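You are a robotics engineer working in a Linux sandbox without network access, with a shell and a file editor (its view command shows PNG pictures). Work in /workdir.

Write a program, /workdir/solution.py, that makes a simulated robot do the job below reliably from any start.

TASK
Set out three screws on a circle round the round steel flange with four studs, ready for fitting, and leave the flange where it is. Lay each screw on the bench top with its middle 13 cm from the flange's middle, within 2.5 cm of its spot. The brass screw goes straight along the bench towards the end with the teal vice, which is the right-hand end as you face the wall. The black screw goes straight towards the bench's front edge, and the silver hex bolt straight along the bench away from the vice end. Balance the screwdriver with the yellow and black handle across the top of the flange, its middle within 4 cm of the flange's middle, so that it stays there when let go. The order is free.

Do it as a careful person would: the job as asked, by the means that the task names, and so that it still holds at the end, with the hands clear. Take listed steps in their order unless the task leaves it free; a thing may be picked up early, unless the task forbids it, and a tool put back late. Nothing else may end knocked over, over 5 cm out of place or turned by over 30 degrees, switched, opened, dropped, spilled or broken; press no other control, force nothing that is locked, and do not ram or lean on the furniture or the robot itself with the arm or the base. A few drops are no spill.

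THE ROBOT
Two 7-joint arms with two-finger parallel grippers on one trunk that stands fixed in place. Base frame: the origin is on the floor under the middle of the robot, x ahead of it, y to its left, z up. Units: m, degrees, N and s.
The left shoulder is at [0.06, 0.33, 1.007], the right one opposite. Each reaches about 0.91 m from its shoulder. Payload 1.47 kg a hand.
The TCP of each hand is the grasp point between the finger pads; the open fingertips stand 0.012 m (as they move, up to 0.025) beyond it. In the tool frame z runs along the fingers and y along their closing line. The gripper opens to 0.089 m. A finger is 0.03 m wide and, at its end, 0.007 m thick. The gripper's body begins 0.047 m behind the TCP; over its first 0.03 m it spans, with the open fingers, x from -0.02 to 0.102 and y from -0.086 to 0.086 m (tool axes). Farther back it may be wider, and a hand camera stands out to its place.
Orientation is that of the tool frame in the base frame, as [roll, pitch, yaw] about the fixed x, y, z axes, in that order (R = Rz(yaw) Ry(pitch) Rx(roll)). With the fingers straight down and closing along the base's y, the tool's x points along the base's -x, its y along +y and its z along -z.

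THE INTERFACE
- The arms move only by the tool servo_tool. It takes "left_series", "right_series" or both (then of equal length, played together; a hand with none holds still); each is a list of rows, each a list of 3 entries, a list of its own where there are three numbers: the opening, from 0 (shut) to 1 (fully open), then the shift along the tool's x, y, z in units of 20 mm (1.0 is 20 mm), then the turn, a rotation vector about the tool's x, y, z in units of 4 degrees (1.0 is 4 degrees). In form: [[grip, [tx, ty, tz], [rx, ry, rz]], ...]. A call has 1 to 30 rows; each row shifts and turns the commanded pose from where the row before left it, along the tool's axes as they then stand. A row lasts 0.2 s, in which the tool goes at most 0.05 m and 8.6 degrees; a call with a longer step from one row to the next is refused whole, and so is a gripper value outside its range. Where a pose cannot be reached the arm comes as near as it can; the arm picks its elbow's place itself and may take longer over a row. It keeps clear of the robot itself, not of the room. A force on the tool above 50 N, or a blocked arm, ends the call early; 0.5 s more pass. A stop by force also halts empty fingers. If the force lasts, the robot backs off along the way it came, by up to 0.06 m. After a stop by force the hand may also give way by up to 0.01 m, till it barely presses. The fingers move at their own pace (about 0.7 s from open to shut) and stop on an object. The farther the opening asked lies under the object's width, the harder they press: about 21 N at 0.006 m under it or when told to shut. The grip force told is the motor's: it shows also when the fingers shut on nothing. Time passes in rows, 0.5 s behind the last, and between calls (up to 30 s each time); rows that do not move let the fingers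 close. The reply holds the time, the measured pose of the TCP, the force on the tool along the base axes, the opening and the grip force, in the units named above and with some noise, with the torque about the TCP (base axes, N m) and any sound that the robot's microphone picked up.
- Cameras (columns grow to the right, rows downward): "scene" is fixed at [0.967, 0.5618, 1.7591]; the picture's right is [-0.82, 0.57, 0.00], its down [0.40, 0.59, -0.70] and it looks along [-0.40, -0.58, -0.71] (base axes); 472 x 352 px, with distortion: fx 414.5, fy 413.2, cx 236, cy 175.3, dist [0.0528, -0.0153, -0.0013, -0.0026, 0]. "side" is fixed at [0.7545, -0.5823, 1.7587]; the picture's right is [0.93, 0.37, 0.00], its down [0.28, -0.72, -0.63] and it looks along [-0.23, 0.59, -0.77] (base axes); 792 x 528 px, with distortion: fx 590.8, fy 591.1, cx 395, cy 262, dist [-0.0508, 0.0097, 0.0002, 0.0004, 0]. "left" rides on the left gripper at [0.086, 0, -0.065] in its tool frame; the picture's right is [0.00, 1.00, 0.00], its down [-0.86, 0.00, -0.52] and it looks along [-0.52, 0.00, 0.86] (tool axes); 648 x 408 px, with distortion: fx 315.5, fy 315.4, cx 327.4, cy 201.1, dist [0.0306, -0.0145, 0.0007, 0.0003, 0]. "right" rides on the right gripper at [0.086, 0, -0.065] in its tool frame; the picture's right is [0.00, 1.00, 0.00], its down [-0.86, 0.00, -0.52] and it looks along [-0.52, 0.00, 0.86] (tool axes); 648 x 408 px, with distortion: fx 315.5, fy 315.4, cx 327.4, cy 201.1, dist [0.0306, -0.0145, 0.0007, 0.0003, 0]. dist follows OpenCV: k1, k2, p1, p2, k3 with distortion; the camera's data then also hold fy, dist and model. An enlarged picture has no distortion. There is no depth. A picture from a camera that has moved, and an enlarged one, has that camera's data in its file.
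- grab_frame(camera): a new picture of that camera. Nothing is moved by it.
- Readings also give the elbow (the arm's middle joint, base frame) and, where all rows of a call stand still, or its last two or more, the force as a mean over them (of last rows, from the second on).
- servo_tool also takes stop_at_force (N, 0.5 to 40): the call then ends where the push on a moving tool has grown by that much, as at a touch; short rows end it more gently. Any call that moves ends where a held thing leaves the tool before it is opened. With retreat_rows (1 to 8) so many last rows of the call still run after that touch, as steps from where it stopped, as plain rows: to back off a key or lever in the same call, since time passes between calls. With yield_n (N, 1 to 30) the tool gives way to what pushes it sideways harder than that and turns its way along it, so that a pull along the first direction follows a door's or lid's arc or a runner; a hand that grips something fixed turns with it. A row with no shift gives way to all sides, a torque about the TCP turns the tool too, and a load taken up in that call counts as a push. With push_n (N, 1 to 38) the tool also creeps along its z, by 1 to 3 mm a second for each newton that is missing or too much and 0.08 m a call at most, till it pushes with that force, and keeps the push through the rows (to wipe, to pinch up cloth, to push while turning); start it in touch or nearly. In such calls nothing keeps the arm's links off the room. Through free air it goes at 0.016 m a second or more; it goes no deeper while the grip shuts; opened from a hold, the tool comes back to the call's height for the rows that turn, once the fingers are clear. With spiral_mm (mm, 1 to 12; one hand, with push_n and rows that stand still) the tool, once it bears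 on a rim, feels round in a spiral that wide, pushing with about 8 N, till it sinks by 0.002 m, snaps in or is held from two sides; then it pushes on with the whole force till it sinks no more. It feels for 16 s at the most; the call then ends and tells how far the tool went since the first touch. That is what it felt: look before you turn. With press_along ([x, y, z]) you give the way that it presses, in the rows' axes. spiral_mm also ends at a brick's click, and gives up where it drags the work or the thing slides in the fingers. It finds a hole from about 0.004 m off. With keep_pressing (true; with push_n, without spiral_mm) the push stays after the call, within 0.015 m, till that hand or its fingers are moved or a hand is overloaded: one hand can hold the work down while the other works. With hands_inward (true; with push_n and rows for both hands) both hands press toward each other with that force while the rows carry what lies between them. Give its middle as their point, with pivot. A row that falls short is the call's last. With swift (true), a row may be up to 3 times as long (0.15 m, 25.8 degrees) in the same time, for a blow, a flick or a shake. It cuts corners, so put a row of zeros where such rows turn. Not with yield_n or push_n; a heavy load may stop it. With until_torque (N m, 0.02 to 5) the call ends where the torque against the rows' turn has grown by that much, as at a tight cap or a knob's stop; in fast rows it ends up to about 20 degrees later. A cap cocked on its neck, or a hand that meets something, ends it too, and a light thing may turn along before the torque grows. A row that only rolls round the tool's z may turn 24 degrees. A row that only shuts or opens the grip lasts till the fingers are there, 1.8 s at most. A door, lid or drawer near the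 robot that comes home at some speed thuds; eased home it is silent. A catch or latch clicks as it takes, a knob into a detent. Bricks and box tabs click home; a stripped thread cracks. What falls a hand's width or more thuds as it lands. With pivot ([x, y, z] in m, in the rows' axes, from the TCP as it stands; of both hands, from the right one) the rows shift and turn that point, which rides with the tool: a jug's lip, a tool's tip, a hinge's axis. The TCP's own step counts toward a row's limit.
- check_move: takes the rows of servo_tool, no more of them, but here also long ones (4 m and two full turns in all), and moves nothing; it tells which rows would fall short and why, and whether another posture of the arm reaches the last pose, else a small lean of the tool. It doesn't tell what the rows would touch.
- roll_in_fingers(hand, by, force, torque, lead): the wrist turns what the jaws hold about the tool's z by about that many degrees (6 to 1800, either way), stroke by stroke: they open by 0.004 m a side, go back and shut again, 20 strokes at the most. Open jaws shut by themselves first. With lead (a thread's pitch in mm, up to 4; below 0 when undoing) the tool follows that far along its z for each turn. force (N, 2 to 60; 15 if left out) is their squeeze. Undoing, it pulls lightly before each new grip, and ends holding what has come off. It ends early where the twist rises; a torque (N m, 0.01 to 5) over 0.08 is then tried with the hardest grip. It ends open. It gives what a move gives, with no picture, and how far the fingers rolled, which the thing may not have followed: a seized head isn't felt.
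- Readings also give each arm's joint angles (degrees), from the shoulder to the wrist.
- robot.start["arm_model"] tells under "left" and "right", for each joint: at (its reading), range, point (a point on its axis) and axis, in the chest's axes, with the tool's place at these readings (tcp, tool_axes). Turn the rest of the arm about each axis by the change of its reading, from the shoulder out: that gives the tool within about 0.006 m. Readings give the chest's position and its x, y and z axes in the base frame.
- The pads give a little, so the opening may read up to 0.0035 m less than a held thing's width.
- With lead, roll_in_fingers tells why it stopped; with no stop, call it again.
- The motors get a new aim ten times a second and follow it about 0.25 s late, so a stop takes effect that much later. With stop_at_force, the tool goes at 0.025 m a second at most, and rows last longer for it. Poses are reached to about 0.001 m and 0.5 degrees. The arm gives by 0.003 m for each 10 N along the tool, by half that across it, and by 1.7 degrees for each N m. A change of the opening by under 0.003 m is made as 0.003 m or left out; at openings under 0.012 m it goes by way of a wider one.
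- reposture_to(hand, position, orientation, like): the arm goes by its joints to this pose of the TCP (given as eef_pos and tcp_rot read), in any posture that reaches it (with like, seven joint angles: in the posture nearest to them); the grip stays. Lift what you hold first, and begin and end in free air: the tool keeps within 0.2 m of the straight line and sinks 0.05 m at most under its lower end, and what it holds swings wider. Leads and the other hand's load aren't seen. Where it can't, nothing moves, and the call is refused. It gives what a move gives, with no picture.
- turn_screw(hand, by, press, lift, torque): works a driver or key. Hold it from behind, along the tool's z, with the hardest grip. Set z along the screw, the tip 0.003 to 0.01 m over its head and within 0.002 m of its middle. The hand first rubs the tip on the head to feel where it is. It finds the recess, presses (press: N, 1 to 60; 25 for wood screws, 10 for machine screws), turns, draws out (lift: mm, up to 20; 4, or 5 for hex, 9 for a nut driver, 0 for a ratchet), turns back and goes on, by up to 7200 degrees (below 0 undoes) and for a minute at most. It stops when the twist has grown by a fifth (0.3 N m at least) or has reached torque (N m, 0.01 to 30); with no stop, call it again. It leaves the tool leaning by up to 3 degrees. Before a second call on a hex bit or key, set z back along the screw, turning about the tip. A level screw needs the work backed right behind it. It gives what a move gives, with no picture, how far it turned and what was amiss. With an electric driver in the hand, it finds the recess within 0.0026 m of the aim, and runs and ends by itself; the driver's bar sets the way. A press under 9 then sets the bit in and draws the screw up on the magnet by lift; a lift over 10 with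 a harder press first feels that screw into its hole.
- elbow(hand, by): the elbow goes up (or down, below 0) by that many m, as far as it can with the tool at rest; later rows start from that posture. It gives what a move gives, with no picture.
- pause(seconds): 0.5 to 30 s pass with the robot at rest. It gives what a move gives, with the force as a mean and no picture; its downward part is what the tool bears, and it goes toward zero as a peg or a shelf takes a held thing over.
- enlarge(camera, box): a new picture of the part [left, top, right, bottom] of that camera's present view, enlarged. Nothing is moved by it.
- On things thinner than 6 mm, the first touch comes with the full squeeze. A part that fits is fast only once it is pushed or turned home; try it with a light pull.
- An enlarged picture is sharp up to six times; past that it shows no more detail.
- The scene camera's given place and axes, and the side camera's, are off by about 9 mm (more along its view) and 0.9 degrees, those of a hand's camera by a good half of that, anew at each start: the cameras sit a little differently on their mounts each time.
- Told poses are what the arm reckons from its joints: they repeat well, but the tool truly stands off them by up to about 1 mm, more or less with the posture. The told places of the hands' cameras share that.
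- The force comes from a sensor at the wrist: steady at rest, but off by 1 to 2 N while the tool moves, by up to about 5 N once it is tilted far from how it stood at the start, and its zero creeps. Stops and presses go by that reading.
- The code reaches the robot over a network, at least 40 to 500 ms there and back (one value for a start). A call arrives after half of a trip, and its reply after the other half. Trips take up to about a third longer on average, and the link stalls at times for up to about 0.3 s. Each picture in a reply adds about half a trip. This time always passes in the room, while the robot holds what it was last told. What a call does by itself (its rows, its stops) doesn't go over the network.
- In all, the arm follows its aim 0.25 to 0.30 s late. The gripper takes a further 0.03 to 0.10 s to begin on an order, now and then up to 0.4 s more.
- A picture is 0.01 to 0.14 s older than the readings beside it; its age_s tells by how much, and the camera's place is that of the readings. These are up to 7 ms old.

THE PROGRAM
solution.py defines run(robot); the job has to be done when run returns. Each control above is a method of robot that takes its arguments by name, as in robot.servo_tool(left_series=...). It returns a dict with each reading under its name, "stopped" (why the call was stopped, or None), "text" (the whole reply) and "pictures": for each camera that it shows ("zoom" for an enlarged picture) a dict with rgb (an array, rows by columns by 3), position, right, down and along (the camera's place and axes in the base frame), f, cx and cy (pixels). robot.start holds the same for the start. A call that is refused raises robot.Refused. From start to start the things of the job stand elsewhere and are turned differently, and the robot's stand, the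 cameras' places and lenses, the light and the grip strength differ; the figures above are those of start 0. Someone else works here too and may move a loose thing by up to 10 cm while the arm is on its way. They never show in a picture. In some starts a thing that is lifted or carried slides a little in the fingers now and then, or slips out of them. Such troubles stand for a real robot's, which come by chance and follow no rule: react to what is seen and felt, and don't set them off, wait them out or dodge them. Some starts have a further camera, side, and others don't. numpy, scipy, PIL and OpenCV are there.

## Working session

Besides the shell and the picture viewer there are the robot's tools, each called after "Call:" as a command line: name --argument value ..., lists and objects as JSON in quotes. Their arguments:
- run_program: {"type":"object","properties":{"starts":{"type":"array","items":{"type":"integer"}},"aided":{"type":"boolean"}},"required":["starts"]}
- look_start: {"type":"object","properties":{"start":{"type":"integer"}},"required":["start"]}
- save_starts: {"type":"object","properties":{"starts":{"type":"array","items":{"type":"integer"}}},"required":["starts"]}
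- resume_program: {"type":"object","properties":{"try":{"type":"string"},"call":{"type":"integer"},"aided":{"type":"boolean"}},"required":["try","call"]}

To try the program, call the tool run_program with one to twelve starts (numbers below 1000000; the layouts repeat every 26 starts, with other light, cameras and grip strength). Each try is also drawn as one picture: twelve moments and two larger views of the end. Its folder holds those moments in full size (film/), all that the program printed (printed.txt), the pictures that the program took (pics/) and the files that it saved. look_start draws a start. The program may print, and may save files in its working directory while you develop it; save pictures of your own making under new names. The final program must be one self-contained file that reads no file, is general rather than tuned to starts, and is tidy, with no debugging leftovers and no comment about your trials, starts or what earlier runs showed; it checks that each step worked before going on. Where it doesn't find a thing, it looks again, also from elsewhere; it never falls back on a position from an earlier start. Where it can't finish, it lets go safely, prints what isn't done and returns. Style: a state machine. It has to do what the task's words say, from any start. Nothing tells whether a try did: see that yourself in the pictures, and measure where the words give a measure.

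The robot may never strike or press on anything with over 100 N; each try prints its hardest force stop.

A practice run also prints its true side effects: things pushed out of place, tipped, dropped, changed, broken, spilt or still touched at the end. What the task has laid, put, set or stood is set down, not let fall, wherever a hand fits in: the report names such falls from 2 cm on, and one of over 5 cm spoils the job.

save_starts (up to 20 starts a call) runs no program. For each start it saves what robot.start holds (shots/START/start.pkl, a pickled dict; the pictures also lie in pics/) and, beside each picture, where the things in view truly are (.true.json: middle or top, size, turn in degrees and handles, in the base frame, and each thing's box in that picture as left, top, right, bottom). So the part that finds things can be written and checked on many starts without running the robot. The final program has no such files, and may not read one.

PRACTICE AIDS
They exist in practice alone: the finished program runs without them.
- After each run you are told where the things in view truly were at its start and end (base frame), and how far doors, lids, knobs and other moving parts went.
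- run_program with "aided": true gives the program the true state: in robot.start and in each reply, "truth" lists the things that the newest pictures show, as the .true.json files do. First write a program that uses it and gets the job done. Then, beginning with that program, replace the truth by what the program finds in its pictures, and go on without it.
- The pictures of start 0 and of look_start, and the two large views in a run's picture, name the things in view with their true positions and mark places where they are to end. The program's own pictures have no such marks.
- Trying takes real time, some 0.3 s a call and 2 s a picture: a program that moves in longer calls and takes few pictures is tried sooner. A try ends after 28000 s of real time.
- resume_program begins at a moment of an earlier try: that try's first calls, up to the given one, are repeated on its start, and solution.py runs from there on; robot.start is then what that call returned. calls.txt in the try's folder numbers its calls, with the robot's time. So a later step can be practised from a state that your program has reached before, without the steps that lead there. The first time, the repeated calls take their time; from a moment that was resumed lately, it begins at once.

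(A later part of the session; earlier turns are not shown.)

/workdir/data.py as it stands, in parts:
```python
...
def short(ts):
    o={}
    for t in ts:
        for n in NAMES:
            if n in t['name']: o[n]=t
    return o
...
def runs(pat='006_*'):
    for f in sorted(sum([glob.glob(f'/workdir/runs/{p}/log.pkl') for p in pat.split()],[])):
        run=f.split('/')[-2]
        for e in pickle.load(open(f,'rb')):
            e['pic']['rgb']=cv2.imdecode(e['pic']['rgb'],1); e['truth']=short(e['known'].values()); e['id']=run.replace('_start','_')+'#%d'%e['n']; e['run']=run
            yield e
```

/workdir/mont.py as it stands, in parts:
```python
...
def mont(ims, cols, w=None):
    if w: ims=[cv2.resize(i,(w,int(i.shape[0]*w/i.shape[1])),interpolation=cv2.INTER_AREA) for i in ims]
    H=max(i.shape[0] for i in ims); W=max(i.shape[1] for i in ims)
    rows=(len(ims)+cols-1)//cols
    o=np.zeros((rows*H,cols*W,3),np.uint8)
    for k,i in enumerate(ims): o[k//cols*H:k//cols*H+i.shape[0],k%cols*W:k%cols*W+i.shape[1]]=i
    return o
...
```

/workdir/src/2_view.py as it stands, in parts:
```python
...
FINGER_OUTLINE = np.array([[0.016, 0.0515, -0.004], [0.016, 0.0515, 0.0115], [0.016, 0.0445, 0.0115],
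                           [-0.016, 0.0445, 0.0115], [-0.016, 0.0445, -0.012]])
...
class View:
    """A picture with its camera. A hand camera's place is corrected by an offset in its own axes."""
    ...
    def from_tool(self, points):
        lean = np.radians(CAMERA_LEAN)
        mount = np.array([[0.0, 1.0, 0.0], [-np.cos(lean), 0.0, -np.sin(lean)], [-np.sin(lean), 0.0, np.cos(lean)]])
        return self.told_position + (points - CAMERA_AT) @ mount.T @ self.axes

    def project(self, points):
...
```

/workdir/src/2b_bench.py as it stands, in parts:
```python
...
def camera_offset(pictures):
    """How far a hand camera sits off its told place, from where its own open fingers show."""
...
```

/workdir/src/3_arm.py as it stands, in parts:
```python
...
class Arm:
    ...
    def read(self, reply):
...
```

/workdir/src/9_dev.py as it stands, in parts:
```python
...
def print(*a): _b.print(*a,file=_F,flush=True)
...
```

```bash
cd /workdir; cat src/3_arm.py src/4_plan.py
```

```text
# ---------------------------------------------------------------- Moving

@dataclass
class Pose:
    tcp: np.ndarray
    heading: float
    tilt: float
    roll: float = 0.0

    @property
    def angles(self):
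        return np.array([self.heading, self.tilt, self.roll])

    def raised(self, by):
        """Higher by so much, with a thing below still midway between the fingers."""
        down = finger_direction(self.heading, 0.0, self.roll)
        return Pose(self.tcp + by * down / down[2], *self.angles)

    def backed_up_to(self, z):
        """Drawn back along the fingers till the TCP is at least that high."""
        fingers = finger_direction(*self.angles)
        return Pose(self.tcp + max(0.0, z - self.tcp[2]) * fingers / fingers[2], *self.angles)


class Arm:
    """One arm, moved through poses by the servo's relative rows."""

    def __init__(self, robot, name):
        self.robot, self.name = robot, name
        model = robot.start["arm_model"][name]
        self.shoulder = np.add(robot.start["chest position"], model["point"][0])
        self.side = np.sign(self.shoulder[1])
        self.twist_sign = np.sign(model["axis"][6][2])
        self.grip = FULL_OPENING
        self.read(robot.start)

    def read(self, reply):
        tcp = np.array(reply[self.name + "_eef_pos"])
        self.axes = Rotation.from_euler("xyz", reply[self.name + "_tcp_rot"], degrees=True).as_matrix()
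        self.opening = reply[self.name + "_opening"]
        # The last joint cannot wrap round, so its reading tells which way the hand has been wound.
        wound = self.outward(tcp) + self.twist_sign * reply[self.name + "_joint angles"][6]
        heading = wound + wrap(bearing(self.axes[:, 1]) + 90.0 - wound)
        tilt = np.degrees(np.arctan2(self.axes[2, 0], -self.axes[2, 2]))
        self.pose = Pose(tcp, heading, tilt, -np.degrees(np.arcsin(self.axes[2, 1])))

    def outward(self, tcp):
        return bearing(tcp - self.shoulder)

    def strain(self, tcp, heading, tilt, roll=0.0):
        """How awkward poses are for this arm: near zero when easy, infinite when out of reach."""
        fingers = finger_direction(heading, tilt, roll)
        wrist = tcp - WRIST_BACK * fingers - self.shoulder
        axial = np.sum(wrist * fingers, -1)
        span = np.hypot(axial, length(wrist - axial[..., None] * fingers) - WRIST_SIDE)
        room = np.minimum(length(wrist[..., :2]), length((tcp - self.shoulder)[..., :2]))
        twist = np.abs(wrap(heading - self.outward(tcp)))
        across = np.maximum(0.0, -self.side * tcp[..., 1])
        cost = (np.maximum(0.0, span - 0.58) / 0.03) ** 2 + (np.maximum(0.0, 0.24 - room) / 0.05) ** 2 \
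            + (twist / 90.0) ** 2 + (across / 0.2) ** 2
        return np.where((span > ARM_SPAN) | (room < 0.14) | (twist > 145.0) | (across > 0.3), np.inf, cost)

    def rows(self, poses, step, turn):
        """Rows along straight lines through the poses, bowed outward where a line nears the shoulder."""
        rows, start, tcp, axes = [], self.pose, self.pose.tcp, self.axes
        for end in poses:
            heading = self.outward(end.tcp) + wrap(end.heading - self.outward(end.tcp))
            end = Pose(end.tcp, heading, end.tilt, end.roll)
            keep_off = min(0.3, *(length((p.tcp - self.shoulder)[:2]) for p in (start, end)))
            swing = length(end.angles - start.angles)
            count = max(1, int(np.ceil(max(length(end.tcp - start.tcp) / step, swing / turn))))
            for part in np.arange(1, count + 1) / count:
                point = start.tcp + part * (end.tcp - start.tcp)
                radial = (point - self.shoulder)[:2]
                point[:2] += radial * max(0.0, keep_off / length(radial) - 1.0)
                turned = tool_axes(*(start.angles + part * (end.angles - start.angles)))
                spin = Rotation.from_matrix(axes.T @ turned).as_rotvec()
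                pieces = int(max(length(point - tcp) / step, np.degrees(length(spin)) / turn) / 1.2) + 1
                for _ in range(pieces):
                    shift = axes.T @ (point - tcp) / pieces
                    rows.append([min(1.0, self.grip / FULL_OPENING), (shift / 0.02).tolist(),
                                 (np.degrees(spin) / pieces / 4.0).tolist()])
                    axes = axes @ Rotation.from_rotvec(spin / pieces).as_matrix()
                tcp = point
            start = end
        return rows

    def play(self, rows, **options):
        """Plays rows; returns why they were stopped, or None."""
        for first in range(0, len(rows), 30):
            reply = self.robot.servo_tool(**{self.name + "_series": rows[first:first + 30]}, **options)
            self.read(reply)
            if reply["stopped"]:
                return reply["stopped"]
        return None

    def move(self, *poses, step=0.04, turn=7.0):
        """Moves through the poses; tells whether the hand got to the last one."""
        stopped = self.play(self.rows(poses, step, turn))
        return not stopped and self.is_at(poses[-1])

    def is_at(self, pose):
        turned = Rotation.from_matrix(self.axes.T @ tool_axes(*pose.angles)).magnitude()
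        return length(self.pose.tcp - pose.tcp) < 0.006 and np.degrees(turned) < 3.0

    def feel_down(self, pose, force=3.0):
        """Creeps down to the pose; tells whether the hand met something on the way."""
        return self.play(self.rows([pose], 0.002, 2.0), stop_at_force=force) is not None

        self.grip = opening
        self.play([[min(1.0, opening / FULL_OPENING), [0, 0, 0], [0, 0, 0]]] * 2)

    def can_follow(self, *poses):
        rows = self.rows(poses, 0.3, 45.0)
        try:
            return "fall short" not in self.robot.check_move(**{self.name + "_series": rows})["text"]
        except self.robot.Refused:
            return False

    def route(self, pose, safe):
        """The poses that lead to a pose without passing lower than the safe height."""
        if length(pose.tcp - self.pose.tcp) < 0.05 and abs(wrap(pose.heading - self.pose.heading)) < 30.0:
            return [pose]
        via = [self.pose.backed_up_to(safe)] if self.pose.tcp[2] < safe else []
        return via + ([pose.backed_up_to(safe)] if pose.tcp[2] < safe else []) + [pose]

    def post(self, ahead, outward):
        """A high pose in front of the shoulder, with the camera looking straight down."""
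        return Pose(self.shoulder + [ahead, self.side * outward, 0.21], 0.0, CAMERA_LEAN)

    def viewpoint(self, point, distance):
        """The cost and pose of the easiest view of a point, which then shows just clear of the fingers."""
        views = []
        for tilt in np.arange(1.0, 70.0, 5.0):
            heading = self.outward(point)
            sight = finger_direction(heading, tilt - CAMERA_LEAN + 5.0)
            tcp = point - distance * sight - tool_axes(heading, tilt) @ CAMERA_AT
            cost = self.strain(tcp, heading, tilt) + ((tilt - 26.0) / 15.0) ** 2
            views.append((float(cost), Pose(tcp, heading, tilt)))
        return min(views, key=lambda view: view[0])


# ---------------------------------------------------------------- Planning

@dataclass
class Transfer:
    """One pick and one set-down. The hand faces along the thing's axis (0) or against it (180)."""
    name: str
    arm: Arm
    facing: float
    tilt: float
    roll: float
    target: Place
    final: bool

    def pose(self, place, support):
        """The pose of the hand that holds the thing as it lies at a place."""
        angles = place.angle + self.facing, self.tilt, self.roll
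        return Pose(holding_tcp(KINDS[self.name], place, support, *angles), *angles)


class Planner:
    """Chooses the hand, its tilt and, where no single hold serves both ends, a stop on the bench."""

    def __init__(self, arms, world):
        self.arms, self.world = arms, world

    def hold_costs(self, name, place):
        """The cost of each hold on a thing at a place, indexed by hand, facing, tilt and roll."""
        kind = KINDS[name]
        heading, tilt, roll = np.meshgrid([place.angle, place.angle + 180.0], TILTS, ROLLS, indexing="ij")
        tcp = holding_tcp(kind, place, self.world.bench.z + CARRY, heading, tilt, roll)
        lean = ((tilt - 15.0) / 30.0) ** 2 + np.where(np.abs(roll) > kind.most_roll, np.inf, np.abs(roll) / 5.0)
        return np.array([arm.strain(tcp, heading, tilt, roll) + lean for arm in self.arms])

    def room(self, name, place, obstacles):
        """The gap that a thing and the fingers that release it have at a place."""
        kind = KINDS[name]
        return clearance(np.concatenate([discs(kind, place), finger_discs(kind, place, kind.release)]), obstacles)

    def goals(self, name):
        """The ways in which a thing may finally lie, each with a cost."""
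        world = self.world
        if name == DRIVER:
            # It has to pass between the studs.
            turns = [(world.flange.angle + quarter + skew, (skew / 7.0) ** 2)
                     for quarter in (0, 90, 180, 270) for skew in (-7, 0, 7)]
            return [(Place(world.flange.xy + DRIVER_LEAD * unit(a), a), cost) for a, cost in turns]
        obstacles = world.obstacles(name)
        places = [Place(world.spot(name), world.bench.angle + a) for a in range(0, 360, 10)]
        rooms = [self.room(name, place, obstacles) for place in places]
        return [(place, (max(0.0, 0.03 - room) / 0.015) ** 2) for place, room in zip(places, rooms) if room > 0.004]

    def stops(self, name):
        """Free places on the bench where a thing can be put down to be taken afresh."""
        world, bench = self.world, self.world.bench
        spots = [[*world.spot(other), 0.03, 0.0] for other in SPOT_TURN if other != name]
        obstacles = np.concatenate([world.obstacles(name), spots])
        here, there = bench.along(world.things[name].xy), bench.along(world.flange.xy)
        for along in np.arange(min(here, there) - 0.25, max(here, there) + 0.25, 0.05):
            for depth in (0.10, 0.14, 0.18, 0.23, 0.28, 0.34):
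                for angle in range(0, 360, 30):
                    place = Place(bench.point(along, depth), bench.angle + angle)
                    room = self.room(name, place, obstacles)
                    edge = bench.depth(discs(KINDS[name], place)[:, :2]).min()
                    if room > 0.012 and edge > 0.03:
                        yield place, (max(0.0, 0.05 - room) / 0.025) ** 2 + (max(0.0, 0.09 - edge) / 0.04) ** 2

    def options(self, name, targets, final):
        """Transfers from where a thing lies to the targets, cheapest first."""
        picks = self.hold_costs(name, self.world.things[name])
        found = []
        for place, extra in targets:
            costs = picks + self.hold_costs(name, place) + extra
            for hand, facing in np.ndindex(costs.shape[:2]):
                tilt, roll = np.unravel_index(np.argmin(costs[hand, facing]), costs.shape[2:])
                if np.isfinite(costs[hand, facing, tilt, roll]):
                    transfer = Transfer(name, self.arms[hand], 180.0 * facing, TILTS[tilt], ROLLS[roll], place, final)
                    found.append((costs[hand, facing, tilt, roll], transfer))
        return sorted(found, key=lambda option: option[0])

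    def transfers(self, name, stop_cost):
        """The next transfers that bring a thing to its goal or a step nearer, best first."""
        goals = self.goals(name)
        if not goals:
            return []
        options = self.options(name, goals, True)
        if not options or options[0][0] > stop_cost:
            ending = np.min([self.hold_costs(name, place) + cost for place, cost in goals], axis=0)
            stops = [(place, cost + stop_cost + np.min(self.hold_costs(name, place) + ending))
                     for place, cost in self.stops(name)]
            options = sorted(options + self.options(name, stops, False), key=lambda option: option[0])
        return [transfer for _, transfer in options]

    def asides(self, name):
        """Transfers that only move a thing out of the way."""
        return [transfer for _, transfer in self.options(name, list(self.stops(name)), False)]
```

```bash
cd /workdir; cat src/2_stub.py src/5_job.py src/9_dev.py; cat data.py mont.py edit.py summ.py tmp/benchtest.py
```

```text
HOVER=0.075; CLUTTER_HEIGHT=0.08; MOST_STEPS=200; PARK=(0.32,0.16); REACH_IN=(0.5,-0.08)
import pickle
class Bench:
    def __init__(s,z,angle,edge): s.z,s.angle,s.edge=z,angle,edge
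    def depth(s,xy): return xy@unit(s.angle)-s.edge
    def along(s,xy): return xy@unit(s.angle+90)
    def point(s,a,d): return a*unit(s.angle+90)+(d+s.edge)*unit(s.angle)
class Eyes:
    def __init__(s,robot): s.robot=robot; s.truth={t['name']:t for t in robot.start['truth']}
    def look(s,cam):
        r=s.robot.grab_frame(camera=cam)
        for t in r['truth']: s.truth[t['name']]=t
    def fill(s,w):
        for t in s.truth.values():
            if 'workbench' in t['name']: a=wrap(t['yaw']+180); w.bench=Bench(0.94,a,np.array(t['top'][:2])@unit(a)-0.335)
            if 'flange' in t['name']: w.flange=Place(np.array(t['centre'][:2]),t['yaw'])
            for k in KINDS:
                if k in t['name']: w.things[k]=Place(np.array(t['centre'][:2]),t['yaw'])


# ---------------------------------------------------------------- The job

class World:
    """What is known of the bench and the things on it."""

    def __init__(self):
        self.bench = None
        self.flange = None  # its angle points midway between two studs
        self.things = {}
        self.clutter = np.zeros((0, 3))

    def spot(self, name):
        return self.flange.xy + CIRCLE * unit(self.bench.angle + SPOT_TURN[name])

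    def on_flange(self, name, place):
        grip = place.xy + KINDS[name].grip_at * unit(place.angle)
        return length(grip - self.flange.xy) < FLANGE_RADIUS

    def support(self, name, place):
        return self.bench.z + FLANGE_THICK * self.on_flange(name, place)

    def miss(self, name):
        """How far a thing lies from its goal, as a share of what is allowed."""
        place = self.things[name]
        if name != DRIVER:
            return length(place.xy - self.spot(name)) / SPOT_TOLERANCE
        return length(place.xy - self.flange.xy) / DRIVER_TOLERANCE if self.on_flange(name, place) else np.inf

    def obstacles(self, name):
        """Discs for all that is in the way of a thing, with their heights in a fourth column."""
        parts = [lifted(self.clutter, CLUTTER_HEIGHT), np.array([[*self.flange.xy, FLANGE_RADIUS, STUD_TOP]])]
        for other, place in self.things.items():
            if other != name:
                top = self.support(other, place) - self.bench.z + 2 * KINDS[other].height
                parts.append(lifted(discs(KINDS[other], place), top))
        return np.concatenate(parts)


class Job:
    """The state machine: each state is a method that returns the next one."""

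    def __init__(self, robot):
        self.arms = [Arm(robot, "left"), Arm(robot, "right")]
        self.eyes = Eyes(robot)
        self.world = World()
        self.planner = Planner(self.arms, self.world)
        self.transfer = None
        self.tries = dict.fromkeys(KINDS, 0)
        self.laid = dict.fromkeys(KINDS, 0)
        self.views = []

    def run(self):
        state = self.prepare
        for _ in range(MOST_STEPS):
            state = state()
            if state is None:
                return

    def park(self, arm):
        post = arm.post(*PARK)
        if not arm.is_at(post):
            arm.move(*arm.route(post, self.world.bench.z + TRAVEL))

    def travel(self, arm, pose):
        for other in self.arms:
            if other is not arm:
                self.park(other)
        arm.grip = FULL_OPENING
        return arm.move(*arm.route(pose, self.world.bench.z + TRAVEL))

    def view_of(self, xy, distance):
        point = lifted(xy, self.world.bench.z)
        views = [(*arm.viewpoint(point, distance), arm) for arm in self.arms]
        views = [(cost + arm.is_at(arm.post(*PARK)), pose, arm) for cost, pose, arm in views]
        cost, pose, arm = min(views, key=lambda view: view[0])
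        self.travel(arm, pose)
        return self.eyes.look(arm.name)

    def prepare(self):
        for arm in self.arms:
            arm.move(arm.post(*REACH_IN))
            self.eyes.look(arm.name)
            arm.move(arm.post(*PARK))
            self.eyes.look(arm.name)
        self.eyes.look("scene")
        self.eyes.fill(self.world)
        return self.inspect

    def inspect(self):
        self.view_of(self.world.flange.xy, OVERVIEW)
        self.eyes.fill(self.world)
        return self.choose

    def choose(self):
        world = self.world
        for name in KINDS:
            if world.miss(name) > (0.55 if name != DRIVER else 0.75) and self.tries[name] < 8:
                for transfer in self.planner.transfers(name, 4.0)[:12]:
                    if self.reachable(transfer):
                        self.transfer = transfer
                        return self.approach
                    print("  not reachable", transfer.arm.name, transfer.facing, transfer.tilt, transfer.roll)
        return self.finish

    def hover(self, transfer):
        place = self.world.things[transfer.name]
        hold = transfer.pose(place, self.world.support(transfer.name, place))
        return hold.raised(CARRY).backed_up_to(hold.tcp[2] + HOVER)

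    def reachable(self, transfer):
        world, arm, name = self.world, transfer.arm, transfer.name
        for other in self.arms:
            if other is not arm:
                self.park(other)
        start = transfer.pose(world.things[name], world.bench.z)
        end = transfer.pose(transfer.target, world.bench.z)
        return arm.can_follow(*arm.route(self.hover(transfer), world.bench.z + TRAVEL),
                              start, start.raised(CARRY), end.raised(CARRY), end)

    def approach(self):
        transfer, world = self.transfer, self.world
        self.tries[transfer.name] += 1
        expected = world.things[transfer.name]
        if not self.travel(transfer.arm, self.hover(transfer)):
            print("  hover not reached")
        self.eyes.look(transfer.arm.name)
        self.eyes.fill(world)
        place = world.things[transfer.name]
        if length(place.xy - expected.xy) > 0.02 or abs(wrap(place.angle - expected.angle)) > 15:
            return self.choose
        return self.grasp

    def grasp(self):
        transfer, world = self.transfer, self.world
        arm, name = transfer.arm, transfer.name
        kind, place = KINDS[name], world.things[name]
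        obstacles, support = world.obstacles(name), world.support(name, place)
        roomy = [w for w in kind.openings if clearance(finger_discs(kind, place, w), obstacles) > 0.004]
        stages = [roomy[0] if roomy else kind.openings[-1]] + ([kind.width + 0.005] if transfer.roll else [])
        hold = transfer.pose(place, support)
        arm.grip = stages[0]
        arm.move(hold.raised(CARRY))
        for opening in stages:
            arm.set_grip(opening)
            touched = arm.feel_down(hold.raised(-0.02))
            depth = tip_depth(opening, transfer.tilt, transfer.roll)
            print("  touch", touched, round(arm.pose.tcp[2] - depth - support, 4))
        arm.move(arm.pose.raised(kind.tip_gap + max(0.0, tip_depth(kind.width, transfer.tilt, transfer.roll) - depth)))
        arm.set_grip(0.0)
        print("  opening", arm.opening)
        return self.carry if self.holding() else self.let_go

    def holding(self):
        least, most = KINDS[self.transfer.name].held
        return least < self.transfer.arm.opening < most

    def carry(self):
        transfer, world = self.transfer, self.world
        arm = transfer.arm
        over = transfer.pose(transfer.target, world.bench.z).raised(CARRY)
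        arrived = arm.move(arm.pose.raised(CARRY), step=0.012) and arm.move(over, step=0.025, turn=5.0)
        print("  carried", arrived, arm.opening)
        if not self.holding():
            return self.let_go
        self.eyes.look(arm.name)
        return self.set_down

    def set_down(self):
        transfer, world = self.transfer, self.world
        arm = transfer.arm
        down = transfer.pose(transfer.target, world.support(transfer.name, transfer.target))
        touched = arm.feel_down(down.raised(-0.012))
        print("  set down", touched, round(arm.pose.tcp[2] - down.tcp[2], 4), arm.opening)
        return self.let_go

    def let_go(self):
        arm = self.transfer.arm
        arm.set_grip(max(arm.opening, KINDS[self.transfer.name].release))
        arm.move(arm.pose.raised(CARRY), step=0.015)
        return self.inspect

    def finish(self):
        for arm in self.arms:
            self.park(arm)
        self.eyes.look("scene")
        print({name: round(float(self.world.miss(name)), 2) for name in KINDS})


def run(robot):
    Job(robot).run()

# ---- development only
import pickle as _pk, builtins as _b
_F=open('log.txt','w')
def print(*a): _b.print(*a,file=_F,flush=True)
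class _Spy:
    def __init__(s,r): s._r=r; s.start=r.start; s.Refused=r.Refused; s.log=[]; s.truth={}; s.last=r.start; s.low=9; s.n=0; s.note(r.start,'start')
    def note(s,r,what):
        for t in r.get('truth',[]):
            if 'centre' not in t: continue
            o=s.truth.get(t['name'])
            if o and (np.linalg.norm(np.subtract(o['centre'],t['centre']))>0.004 or abs(wrap(o.get('yaw',0)-t.get('yaw',0)))>4):
                print('      truth',r.get('t',''),what[:5],t['name'][-11:],o['centre'],'->',t['centre'],t.get('yaw'),t.get('tilt'))
            s.truth[t['name']]=t
    def __getattr__(s,k):
        f=getattr(s._r,k)
        def g(**a):
            r=f(**a); s.n+=1
            if 't' in r:
                s.last=r; s.low=min(s.low,r['left_elbow'][2],r['right_elbow'][2])
            if r.get('stopped') and 'as much as was asked' not in r['stopped']: print('      STOPPED',r['stopped'])
            if k=='check_move' and 'short' in r['text']: print('      check:',r['text'][:260])
            if k=='servo_tool':
                extra=[l for l in r['text'].split('\n') if not l.startswith(('t:','left_','right_','chest','left joints','right joints','stopped in'))]
                if extra: print('      text:',extra)
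            s.note(r,k)
            if r.get('pictures'):
                c=list(r['pictures'])[0]; p=dict(r['pictures'][c]); p['rgb']=cv2.imencode('.png',p['rgb'])[1]
                s.log.append(dict(n=s.n,cam=c,pic=p,truth=r.get('truth'),known=dict(s.truth),state=_STATE[0],
                    read={k:v for k,v in s.last.items() if k.startswith(('left_','right_'))}))
            return r
        return g
_STATE=['']
def _trace(name):
    f=getattr(Job,name)
    def g(self):
        _STATE[0]=name; t=self.transfer; extra=''
        if name=='approach': extra=f"{t.name} {t.arm.name} facing {t.facing} tilt {t.tilt} roll {t.roll} -> {t.target.xy.round(3)} {t.target.angle:.0f} final {t.final}"
        if name in ('set_down','carry'): extra=f"q {_SPY[0].last[t.arm.name+'_joint angles']} elbow {_SPY[0].last[t.arm.name+'_elbow']}"
        print(f"[{_SPY[0].last['t']:.0f}s #{_SPY[0].n}] {name} {extra}")
        return f(self)
    setattr(Job,name,g)
for _n in ('prepare','find_bench','survey','search','inspect','choose','approach','grasp','carry','aim','set_down','let_go','recover','finish'):
    if hasattr(Job,_n): _trace(_n)
_SPY=[None]; _run=run
def run(robot):
    _SPY[0]=_Spy(robot)
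    try: _run(_SPY[0])
    finally:
        print('lowest elbow',_SPY[0].low)
        _pk.dump(_SPY[0].log,open('log.pkl','wb'))
import pickle,glob,json,cv2,numpy as np
from mont import mont
NAMES=['brass screw','black screw','hex bolt','screwdriver','flange','tape','workbench']
def short(ts):
    o={}
    for t in ts:
        for n in NAMES:
            if n in t['name']: o[n]=t
    return o
def starts(cams=('scene','side','left','right'),which=None):
    for d in sorted(glob.glob('/workdir/shots/*'),key=lambda x:int(x.split('/')[-1])):
        s=int(d.split('/')[-1])
        if which is not None and s not in which: continue
        st=pickle.load(open(d+'/start.pkl','rb')); al={}
        for f in glob.glob(d+'/pics/*.true.json'): al.update(short(json.load(open(f))['things']))
        for c in cams:
            if c in st['pictures']:
                yield dict(id=f's{s}',run=f's{s}',cam=c,pic=st['pictures'][c],truth=al,state='start',read=st,n=0)
def runs(pat='006_*'):
    for f in sorted(sum([glob.glob(f'/workdir/runs/{p}/log.pkl') for p in pat.split()],[])):
        run=f.split('/')[-2]
        for e in pickle.load(open(f,'rb')):
            e['pic']['rgb']=cv2.imdecode(e['pic']['rgb'],1); e['truth']=short(e['known'].values()); e['id']=run.replace('_start','_')+'#%d'%e['n']; e['run']=run
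            yield e
import pickle, sys, numpy as np, cv2
def mont(ims, cols, w=None):
    if w: ims=[cv2.resize(i,(w,int(i.shape[0]*w/i.shape[1])),interpolation=cv2.INTER_AREA) for i in ims]
    H=max(i.shape[0] for i in ims); W=max(i.shape[1] for i in ims)
    rows=(len(ims)+cols-1)//cols
    o=np.zeros((rows*H,cols*W,3),np.uint8)
    for k,i in enumerate(ims): o[k//cols*H:k//cols*H+i.shape[0],k%cols*W:k%cols*W+i.shape[1]]=i
    return o
if __name__=='__main__':
    cam=sys.argv[1]; cols=int(sys.argv[2]); w=int(sys.argv[3]); ims=[]
    for s in sys.argv[5:]:
        d=pickle.load(open(f'shots/{s}/start.pkl','rb'))
        if cam not in d['pictures']: continue
        i=np.ascontiguousarray(d['pictures'][cam]['rgb'][:,:,::-1]); cv2.putText(i,s,(5,22),0,0.8,(0,255,0),2); ims.append(i)
    cv2.imwrite(sys.argv[4],mont(ims,cols,w))
def sub(f,pairs):
    f='/workdir/src/'+f; s=open(f).read()
    for a,b in pairs:
        assert s.count(a)==1,(f,a,s.count(a))
        s=s.replace(a,b)
    open(f,'w').write(s)
import pickle, json, glob, sys, numpy as np
for s in map(int, sys.argv[1:]):
    d=pickle.load(open(f'shots/{s}/start.pkl','rb'))
    th={}
    for f in glob.glob(f'shots/{s}/pics/*.true.json'):
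        cam=f.split('_')[-1].split('.')[0]
        for t in json.load(open(f))['things']:
            th.setdefault(t['name'],(t,[]))[1].append(cam)
    print('---',s, list(d['pictures']), 'L',d['left_eef_pos'],d['left_tcp_rot'],'R',d['right_eef_pos'],d['right_tcp_rot'], d['chest position'])
    for c in ('scene','side'):
        if c in d['pictures']:
            p=d['pictures'][c]; print('   cam',c,p['position'],p['along'],p['f'],p['rgb'].shape)
    for n,(t,c) in sorted(th.items()):
        print('  ',n,t.get('centre',t.get('top')),t.get('size'),t.get('yaw'),t.get('tilt'),t.get('handles',''),c)
import sys,time; sys.path.insert(0,'/workdir')
from data import *
exec(''.join(open('/workdir/src/'+f).read() for f in ('1_head.py','2_view.py','2b_bench.py')))
import itertools
ims=[]; OFF={}
for run,es in itertools.groupby(runs(sys.argv[1]),lambda e:e['run']):
    es=[e for e in es if e['state']=='prepare']; views=[]; t0=time.time()
    for h in('left','right'):
        pics=[e['pic'] for e in es if e['cam']==h]; off=camera_offset(pics); OFF[run,h]=off
        views+=[View(p,True,off) for p in pics]
        v=views[-2]; im=v.rgb[...,::-1].copy(); im[v.clear==0]=im[v.clear==0]//2+np.array([60,0,0],np.uint8)
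        for s in(1,-1): cv2.polylines(im,[(v.project(v.from_tool(FINGER_OUTLINE*[1,s,1]))*16).astype(np.int32)],False,(0,255,0),1,cv2.LINE_AA,4)
        ims.append(im[220:])
    t1=time.time(); z,sc=bench_height(views); t2=time.time(); b,l=front_edge(views,z); t=es[0]['truth']['workbench']; a=wrap(t['yaw']+180)
    print(run,(OFF[run,'left']*1e3).round(1),(OFF[run,'right']*1e3).round(1),f'z {z:.4f} {sc:.2f} ang {b.angle-a:.1f} edge {np.array(t["top"][:2])@unit(a)-b.edge:.3f} len {l:.2f}  {t1-t0:.1f} {t2-t1:.1f} {time.time()-t2:.1f}s')
cv2.imwrite('tmp/a.png',mont(ims[:6],2))
```

```bash
cd /workdir; python - <<'E'
import re
s=open('data.py').read()
s=s.replace("""        for e in pickle.load(open(f,'rb')):
            e['pic']['rgb']=cv2.imdecode(e['pic']['rgb'],1); e['truth']=short(e['known'].values());""","""        log=pickle.load(open(f,'rb')); wb={}
        for e in log:
            for t in e['truth'] or []:
                if 'workbench' in t['name']: wb={'workbench':t}
        for e in log:
            e['pic']['rgb']=cv2.imdecode(e['pic']['rgb'],1); e['truth']={**short(e['known'].values()),**wb};""")
open('data.py','w').write(s)
E
python tmp/benchtest.py "005_start7 006*"
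```

```text
005_start7 [-0.3  0.2 -5.8] [ -4.1   3.6 -12.1] z 0.9405 0.38 ang 0.0 edge 0.326 len 0.93  0.2 1.3 0.2s
006_start14 [-3.1 -2.1 -1.6] [-2.4 -3.  -8.9] z 1.1183 0.70 ang 2.5 edge 0.252 len 0.31  0.1 1.3 0.2s
006_start15 [ 5.3 -1.3 -6.9] [-0.4 -6.7 -0.4] z 0.9455 0.70 ang 0.0 edge 0.326 len 1.59  0.1 1.3 0.2s
006_start19 [-3.5  0.1  6.9] [3.8 3.3 5.3] z 0.9408 0.39 ang -1.0 edge 0.326 len 0.78  0.1 1.3 0.2s
006_start2 [-3.8  1.6 -4.2] [ 4.7  1.5 -1.8] z 0.9369 0.58 ang 0.0 edge 0.328 len 1.80  0.1 1.3 0.2s
006_start20 [  2.4 -11.2  -8.2] [-4.7 -6.8 -2.4] z 0.9473 0.72 ang 0.0 edge 0.318 len 1.70  0.1 1.3 0.2s
006_start22 [ 4.3 -4.1 -9.3] [  3.7 -10.9 -12. ] z 0.9495 0.47 ang 0.5 edge 0.322 len 1.99  0.1 1.3 0.2s
006_start23 [  1.2 -16.1 -11. ] [-5.  -9.2 -7.1] z 0.9460 0.71 ang 0.0 edge 0.318 len 1.72  0.1 1.3 0.2s
006_start24 [-1.3 -2.6  4.9] [-1.7  1.5 -2.1] z 0.9416 0.73 ang 0.0 edge 0.326 len 1.55  0.1 1.3 0.2s
006_start3 [  1.6 -10.1  -8.3] [ -4.4 -10.9 -11.4] z 0.9507 0.59 ang -0.5 edge 0.316 len 1.95  0.1 1.3 0.2s
006_start4 [-1.6  2.  -7.8] [ 3.6  3.2 10.8] z 0.9381 0.57 ang 0.5 edge 0.328 len 1.60  0.2 1.4 0.2s
006_start6 [ -8.7 -11.9  -8.8] [-9.8 -1.4 -7.9] z 0.9448 0.57 ang -0.5 edge 0.324 len 1.62  0.2 1.3 0.3s
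006_start9 [ 1.7 -3.7 -9.7] [ 4.5  2.6 -0.4] z 0.9448 0.60 ang 0.0 edge 0.328 len 1.71  0.1 1.4 0.2s
```

View /workdir/tmp/a.png

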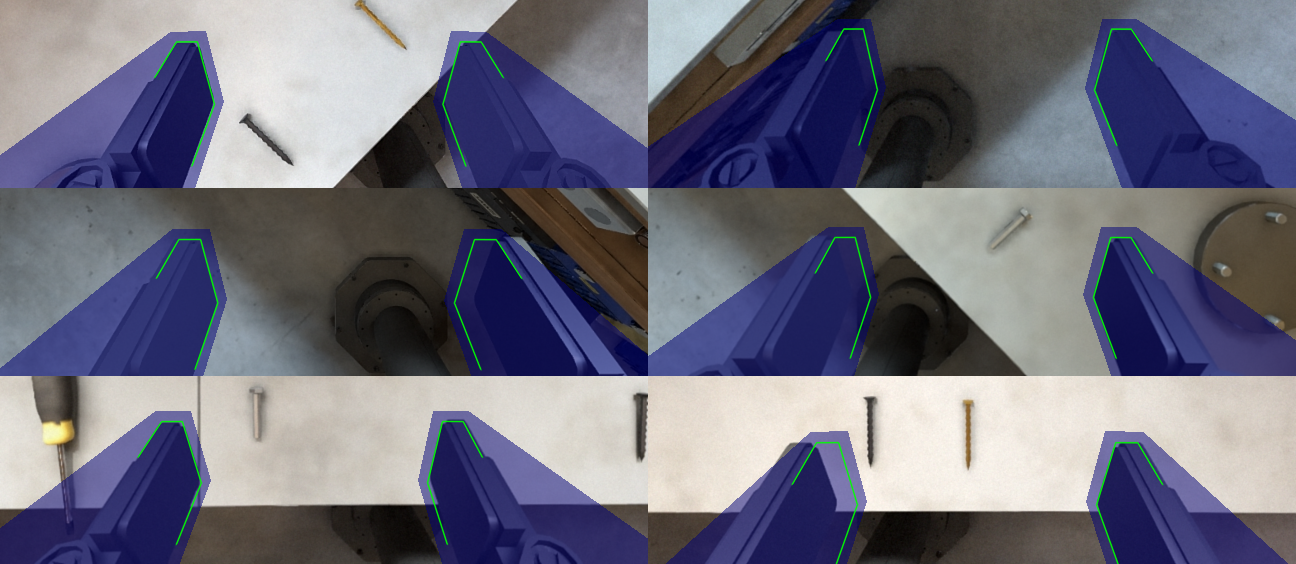

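```bash
cd /workdir; cat > tmp/fing.py <<'E'
import sys,time; sys.path.insert(0,'/workdir')
from data import *
exec(''.join(open('/workdir/src/'+f).read() for f in ('1_head.py','2_view.py','2b_bench.py')))
import itertools
ims=[]
for run,es in itertools.groupby(runs(sys.argv[1]),lambda e:e['run']):
    es=[e for e in es if e['state']=='inspect']
    for h in('left','right'):
        pics=[e for e in es if e['cam']==h]
        if not pics: continue
        e=pics[0]; v=View(e['pic'],True); im=(255*(v.rgb[...,::-1]/255.)**0.6).astype(np.uint8).copy()
        for s in(1,-1): cv2.polylines(im,[(v.project(v.from_tool(FINGER_OUTLINE*[1,s,1]))*16).astype(np.int32)],False,(0,255,0),1,cv2.LINE_AA,4)
        im=im[200:].copy(); cv2.putText(im,f"{e['id']} {h} {e['read'][h+'_opening']} f{e['pic']['f']}",(5,15),0,0.5,(0,0,255),1)
        ims.append(im)
cv2.imwrite('tmp/a.png',mont(ims[:10],2))
E
python tmp/fing.py "006*"
```

```text
(no output)
```

View /workdir/tmp/a.png

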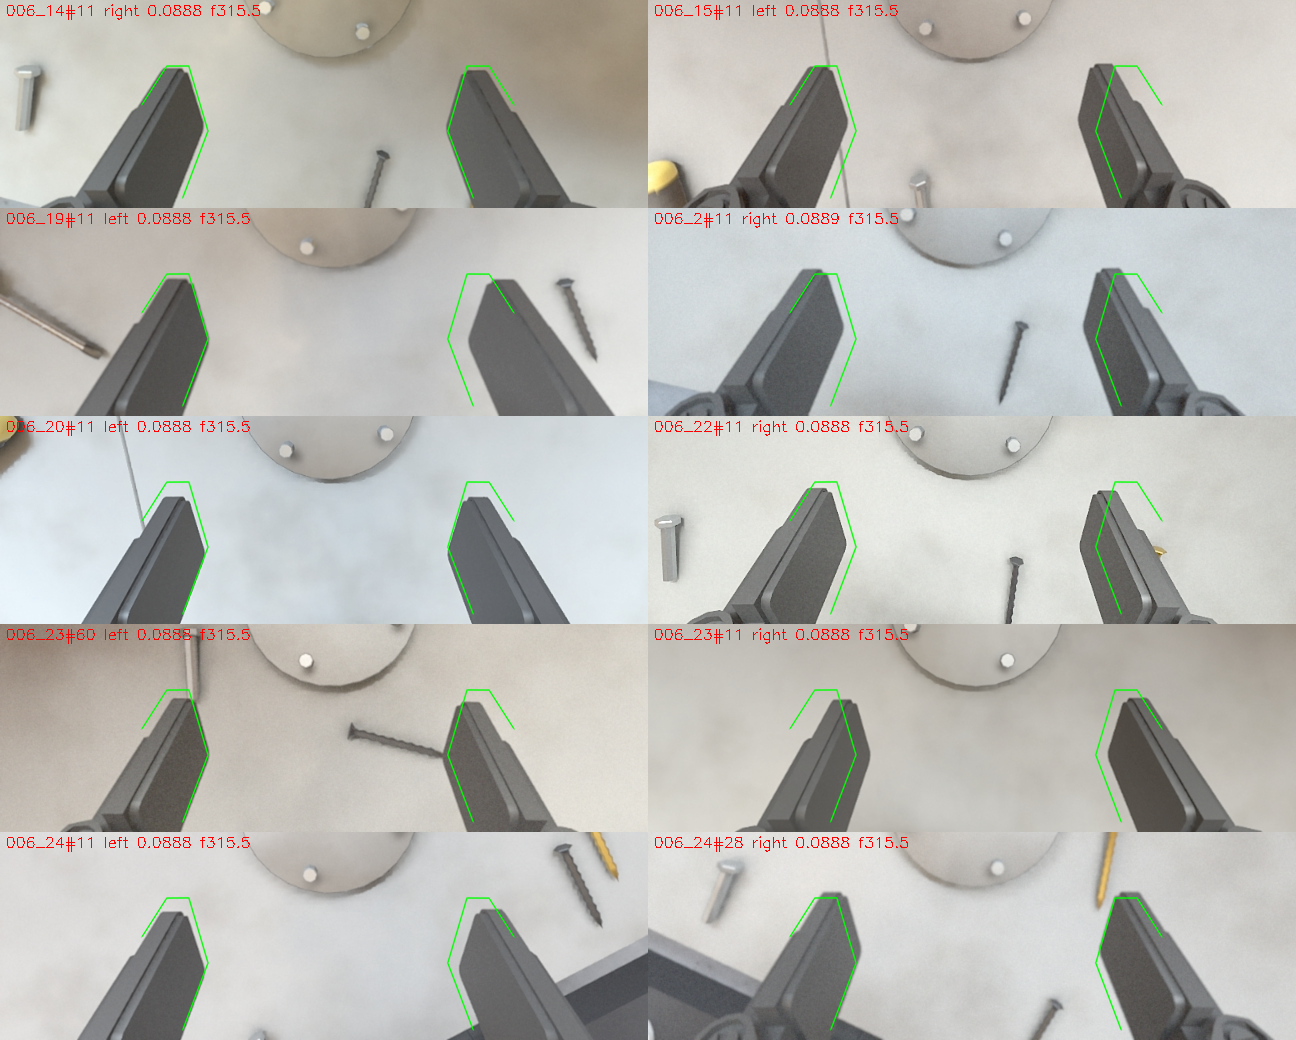

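```bash
cd /workdir; cat > tmp/fing.py <<'E'
import sys,time; sys.path.insert(0,'/workdir')
from data import *
exec(''.join(open('/workdir/src/'+f).read() for f in ('1_head.py','2_view.py','2b_bench.py')))
import itertools
ims=[]
np.set_printoptions(suppress=True,linewidth=200)
for run,es in itertools.groupby(runs(sys.argv[1]),lambda e:e['run']):
    es=list(es)
    for h in('left','right'):
        pics=[e for e in es if e['cam']==h and e['read'][h+'_opening']>0.088]
        print(run,h,[ (camera_offset([e['pic']])*1e3).round(1).tolist() for e in pics[:5]],'all',(camera_offset([e['pic'] for e in pics])*1e3).round(1))
        e=pics[-1]; v=View(e['pic'],True,camera_offset([e['pic'] for e in pics])); im=(255*(v.rgb[...,::-1]/255.)**0.6).astype(np.uint8).copy()
        for s in(1,-1): cv2.polylines(im,[(v.project(v.from_tool(FINGER_OUTLINE*[1,s,1]))*16).astype(np.int32)],False,(0,255,0),1,cv2.LINE_AA,4)
        im=im[200:].copy(); cv2.putText(im,f"{e['id']} {h} {e['read'][h+'_opening']} f{e['pic']['f']}",(5,15),0,0.5,(0,0,255),1)
        ims.append(im)
cv2.imwrite('tmp/a.png',mont(ims[:10],2))
E
python tmp/fing.py "006*"
```

```text
006_start14 left [[-4.1, -3.6, 6.6], [-3.1, -2.1, -1.6]] all [-3.1 -2.1 -1.6]
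006_start14 right [[-2.3, -3.3, -8.5], [-2.4, -3.0, -8.9], [1.0, -0.7, -0.1], [1.0, -0.7, -0.1], [1.0, -0.7, -0.2]] all [ 1.  -0.7 -0.2]
006_start15 left [[5.0, -0.8, -6.5], [3.6, -11.8, -7.9], [5.1, -0.7, -6.5], [5.1, -0.6, -6.5], [5.0, -0.9, -6.7]] all [ 5.1 -0.7 -6.4]
006_start15 right [[3.0, -4.3, 7.8], [-2.1, -8.7, -5.4], [2.9, -4.3, 7.9]] all [ 3.  -4.4  7.7]
006_start19 left [[-1.3, -0.3, 1.7], [-3.5, 0.0, 6.8], [-3.7, 0.1, 7.1], [-3.7, 0.1, 7.1], [-3.7, 0.1, 6.9]] all [-3.6  0.1  7. ]
006_start19 right [[4.0, 3.2, 6.2], [-2.4, 1.1, -8.1]] all [3.8 3.3 5.3]
006_start2 left [[-3.7, 0.0, -4.8], [0.3, -12.1, -13.1], [-3.8, 0.1, -4.7], [-3.8, 0.1, -4.7], [-3.8, 0.2, -4.5]] all [-3.8  0.1 -4.7]
006_start2 right [[4.7, 1.5, -1.7], [-2.7, -10.9, -12.0], [4.7, 1.5, -1.7], [4.7, 1.6, -1.6], [4.7, 1.7, -2.0]] all [ 4.7  1.5 -1.9]
006_start20 left [[0.5, -4.5, 0.0], [2.3, -11.1, -8.4], [0.5, -4.5, 0.1], [0.5, -4.5, 0.2], [0.5, -4.5, 0.0]] all [ 0.5 -4.5  0.1]
006_start20 right [[-5.3, 1.6, 2.0], [-4.7, -7.9, -0.7], [-5.3, 1.6, 2.0]] all [-5.3  1.6  2. ]
006_start22 left [[4.3, -4.1, -9.3], [4.5, -11.4, -7.8], [3.8, -4.4, 5.1]] all [ 4.  -1.2  3.9]
006_start22 right [[7.8, 1.3, 5.1], [3.7, -10.9, -12.1], [4.7, -2.8, -4.9], [4.7, -2.8, -4.9], [4.7, -2.8, -5.1]] all [ 4.7 -2.8 -5.1]
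006_start23 left [[0.7, -3.9, -5.1], [1.3, -14.3, -13.9], [0.6, -3.9, -5.1], [0.7, -3.9, -5.1], [0.7, -3.9, -5.1]] all [ 0.6 -3.9 -5.1]
006_start23 right [[-4.7, -3.0, -3.1], [-5.5, -12.5, -12.7], [-4.6, -3.3, -2.8], [-4.6, -3.3, -2.8], [-4.7, -3.0, -3.1]] all [-4.6 -3.  -3.1]
006_start24 left [[-1.3, -2.3, 4.8], [1.4, -9.6, -5.3], [-1.3, -2.3, 5.0], [-1.3, -2.4, 4.8], [-1.3, -2.3, 5.0]] all [-1.3 -2.4  4.9]
006_start24 right [[-1.7, 1.7, -1.9], [-2.0, -14.1, 0.0], [-1.6, 1.5, -2.0], [-1.7, 1.7, -2.1], [-1.6, 1.5, -2.2]] all [-1.7  1.6 -2.2]
006_start3 left [[-1.7, 1.6, 5.7], [1.6, -10.1, -8.3], [-1.7, 1.6, 5.8]] all [-1.7  1.5  5.7]
006_start3 right [[-2.3, -4.2, -2.4], [-4.4, -11.1, -11.2], [-2.3, -4.2, -2.5], [-2.4, -4.3, -2.7], [-2.3, -4.2, -2.5]] all [-2.3 -4.2 -2.5]
006_start4 left [[-1.4, -0.4, -9.2], [-1.3, -16.3, -8.6], [-1.4, -0.4, -9.1], [-1.4, -0.3, -9.1], [-1.4, -0.3, -9.1]] all [-1.4 -0.3 -9.1]
006_start4 right [[3.5, 3.3, 11.0], [-1.1, -8.7, -5.4], [3.5, 3.3, 11.0], [3.4, 3.3, 11.0], [3.5, 3.5, 10.8]] all [ 3.4  3.3 10.9]
006_start6 left [[-7.3, 0.3, -4.5], [-1.5, -12.1, -12.9], [-7.3, 0.3, -4.5], [-7.3, 0.3, -4.4], [-7.3, 0.3, -4.5]] all [-7.3  0.3 -4.5]
006_start6 right [[-5.7, 0.4, 0.9], [-6.4, -16.3, 5.8], [-5.7, 0.8, 1.0], [-5.7, 0.7, 0.7], [-5.7, 0.7, 0.6]] all [-5.7  0.7  0.7]
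006_start9 left [[-0.7, -2.8, -3.6], [-0.5, -12.3, -13.5], [-0.7, -2.9, -3.5], [-0.9, -2.8, -3.6], [-0.9, -2.9, -3.5]] all [-0.9 -2.7 -3.8]
006_start9 right [[4.5, 2.7, -0.3], [-2.0, -10.0, -5.5], [4.5, 2.7, -0.3], [4.5, 2.9, -0.7], [4.5, 2.7, -0.7]] all [ 4.5  2.7 -0.5]
```

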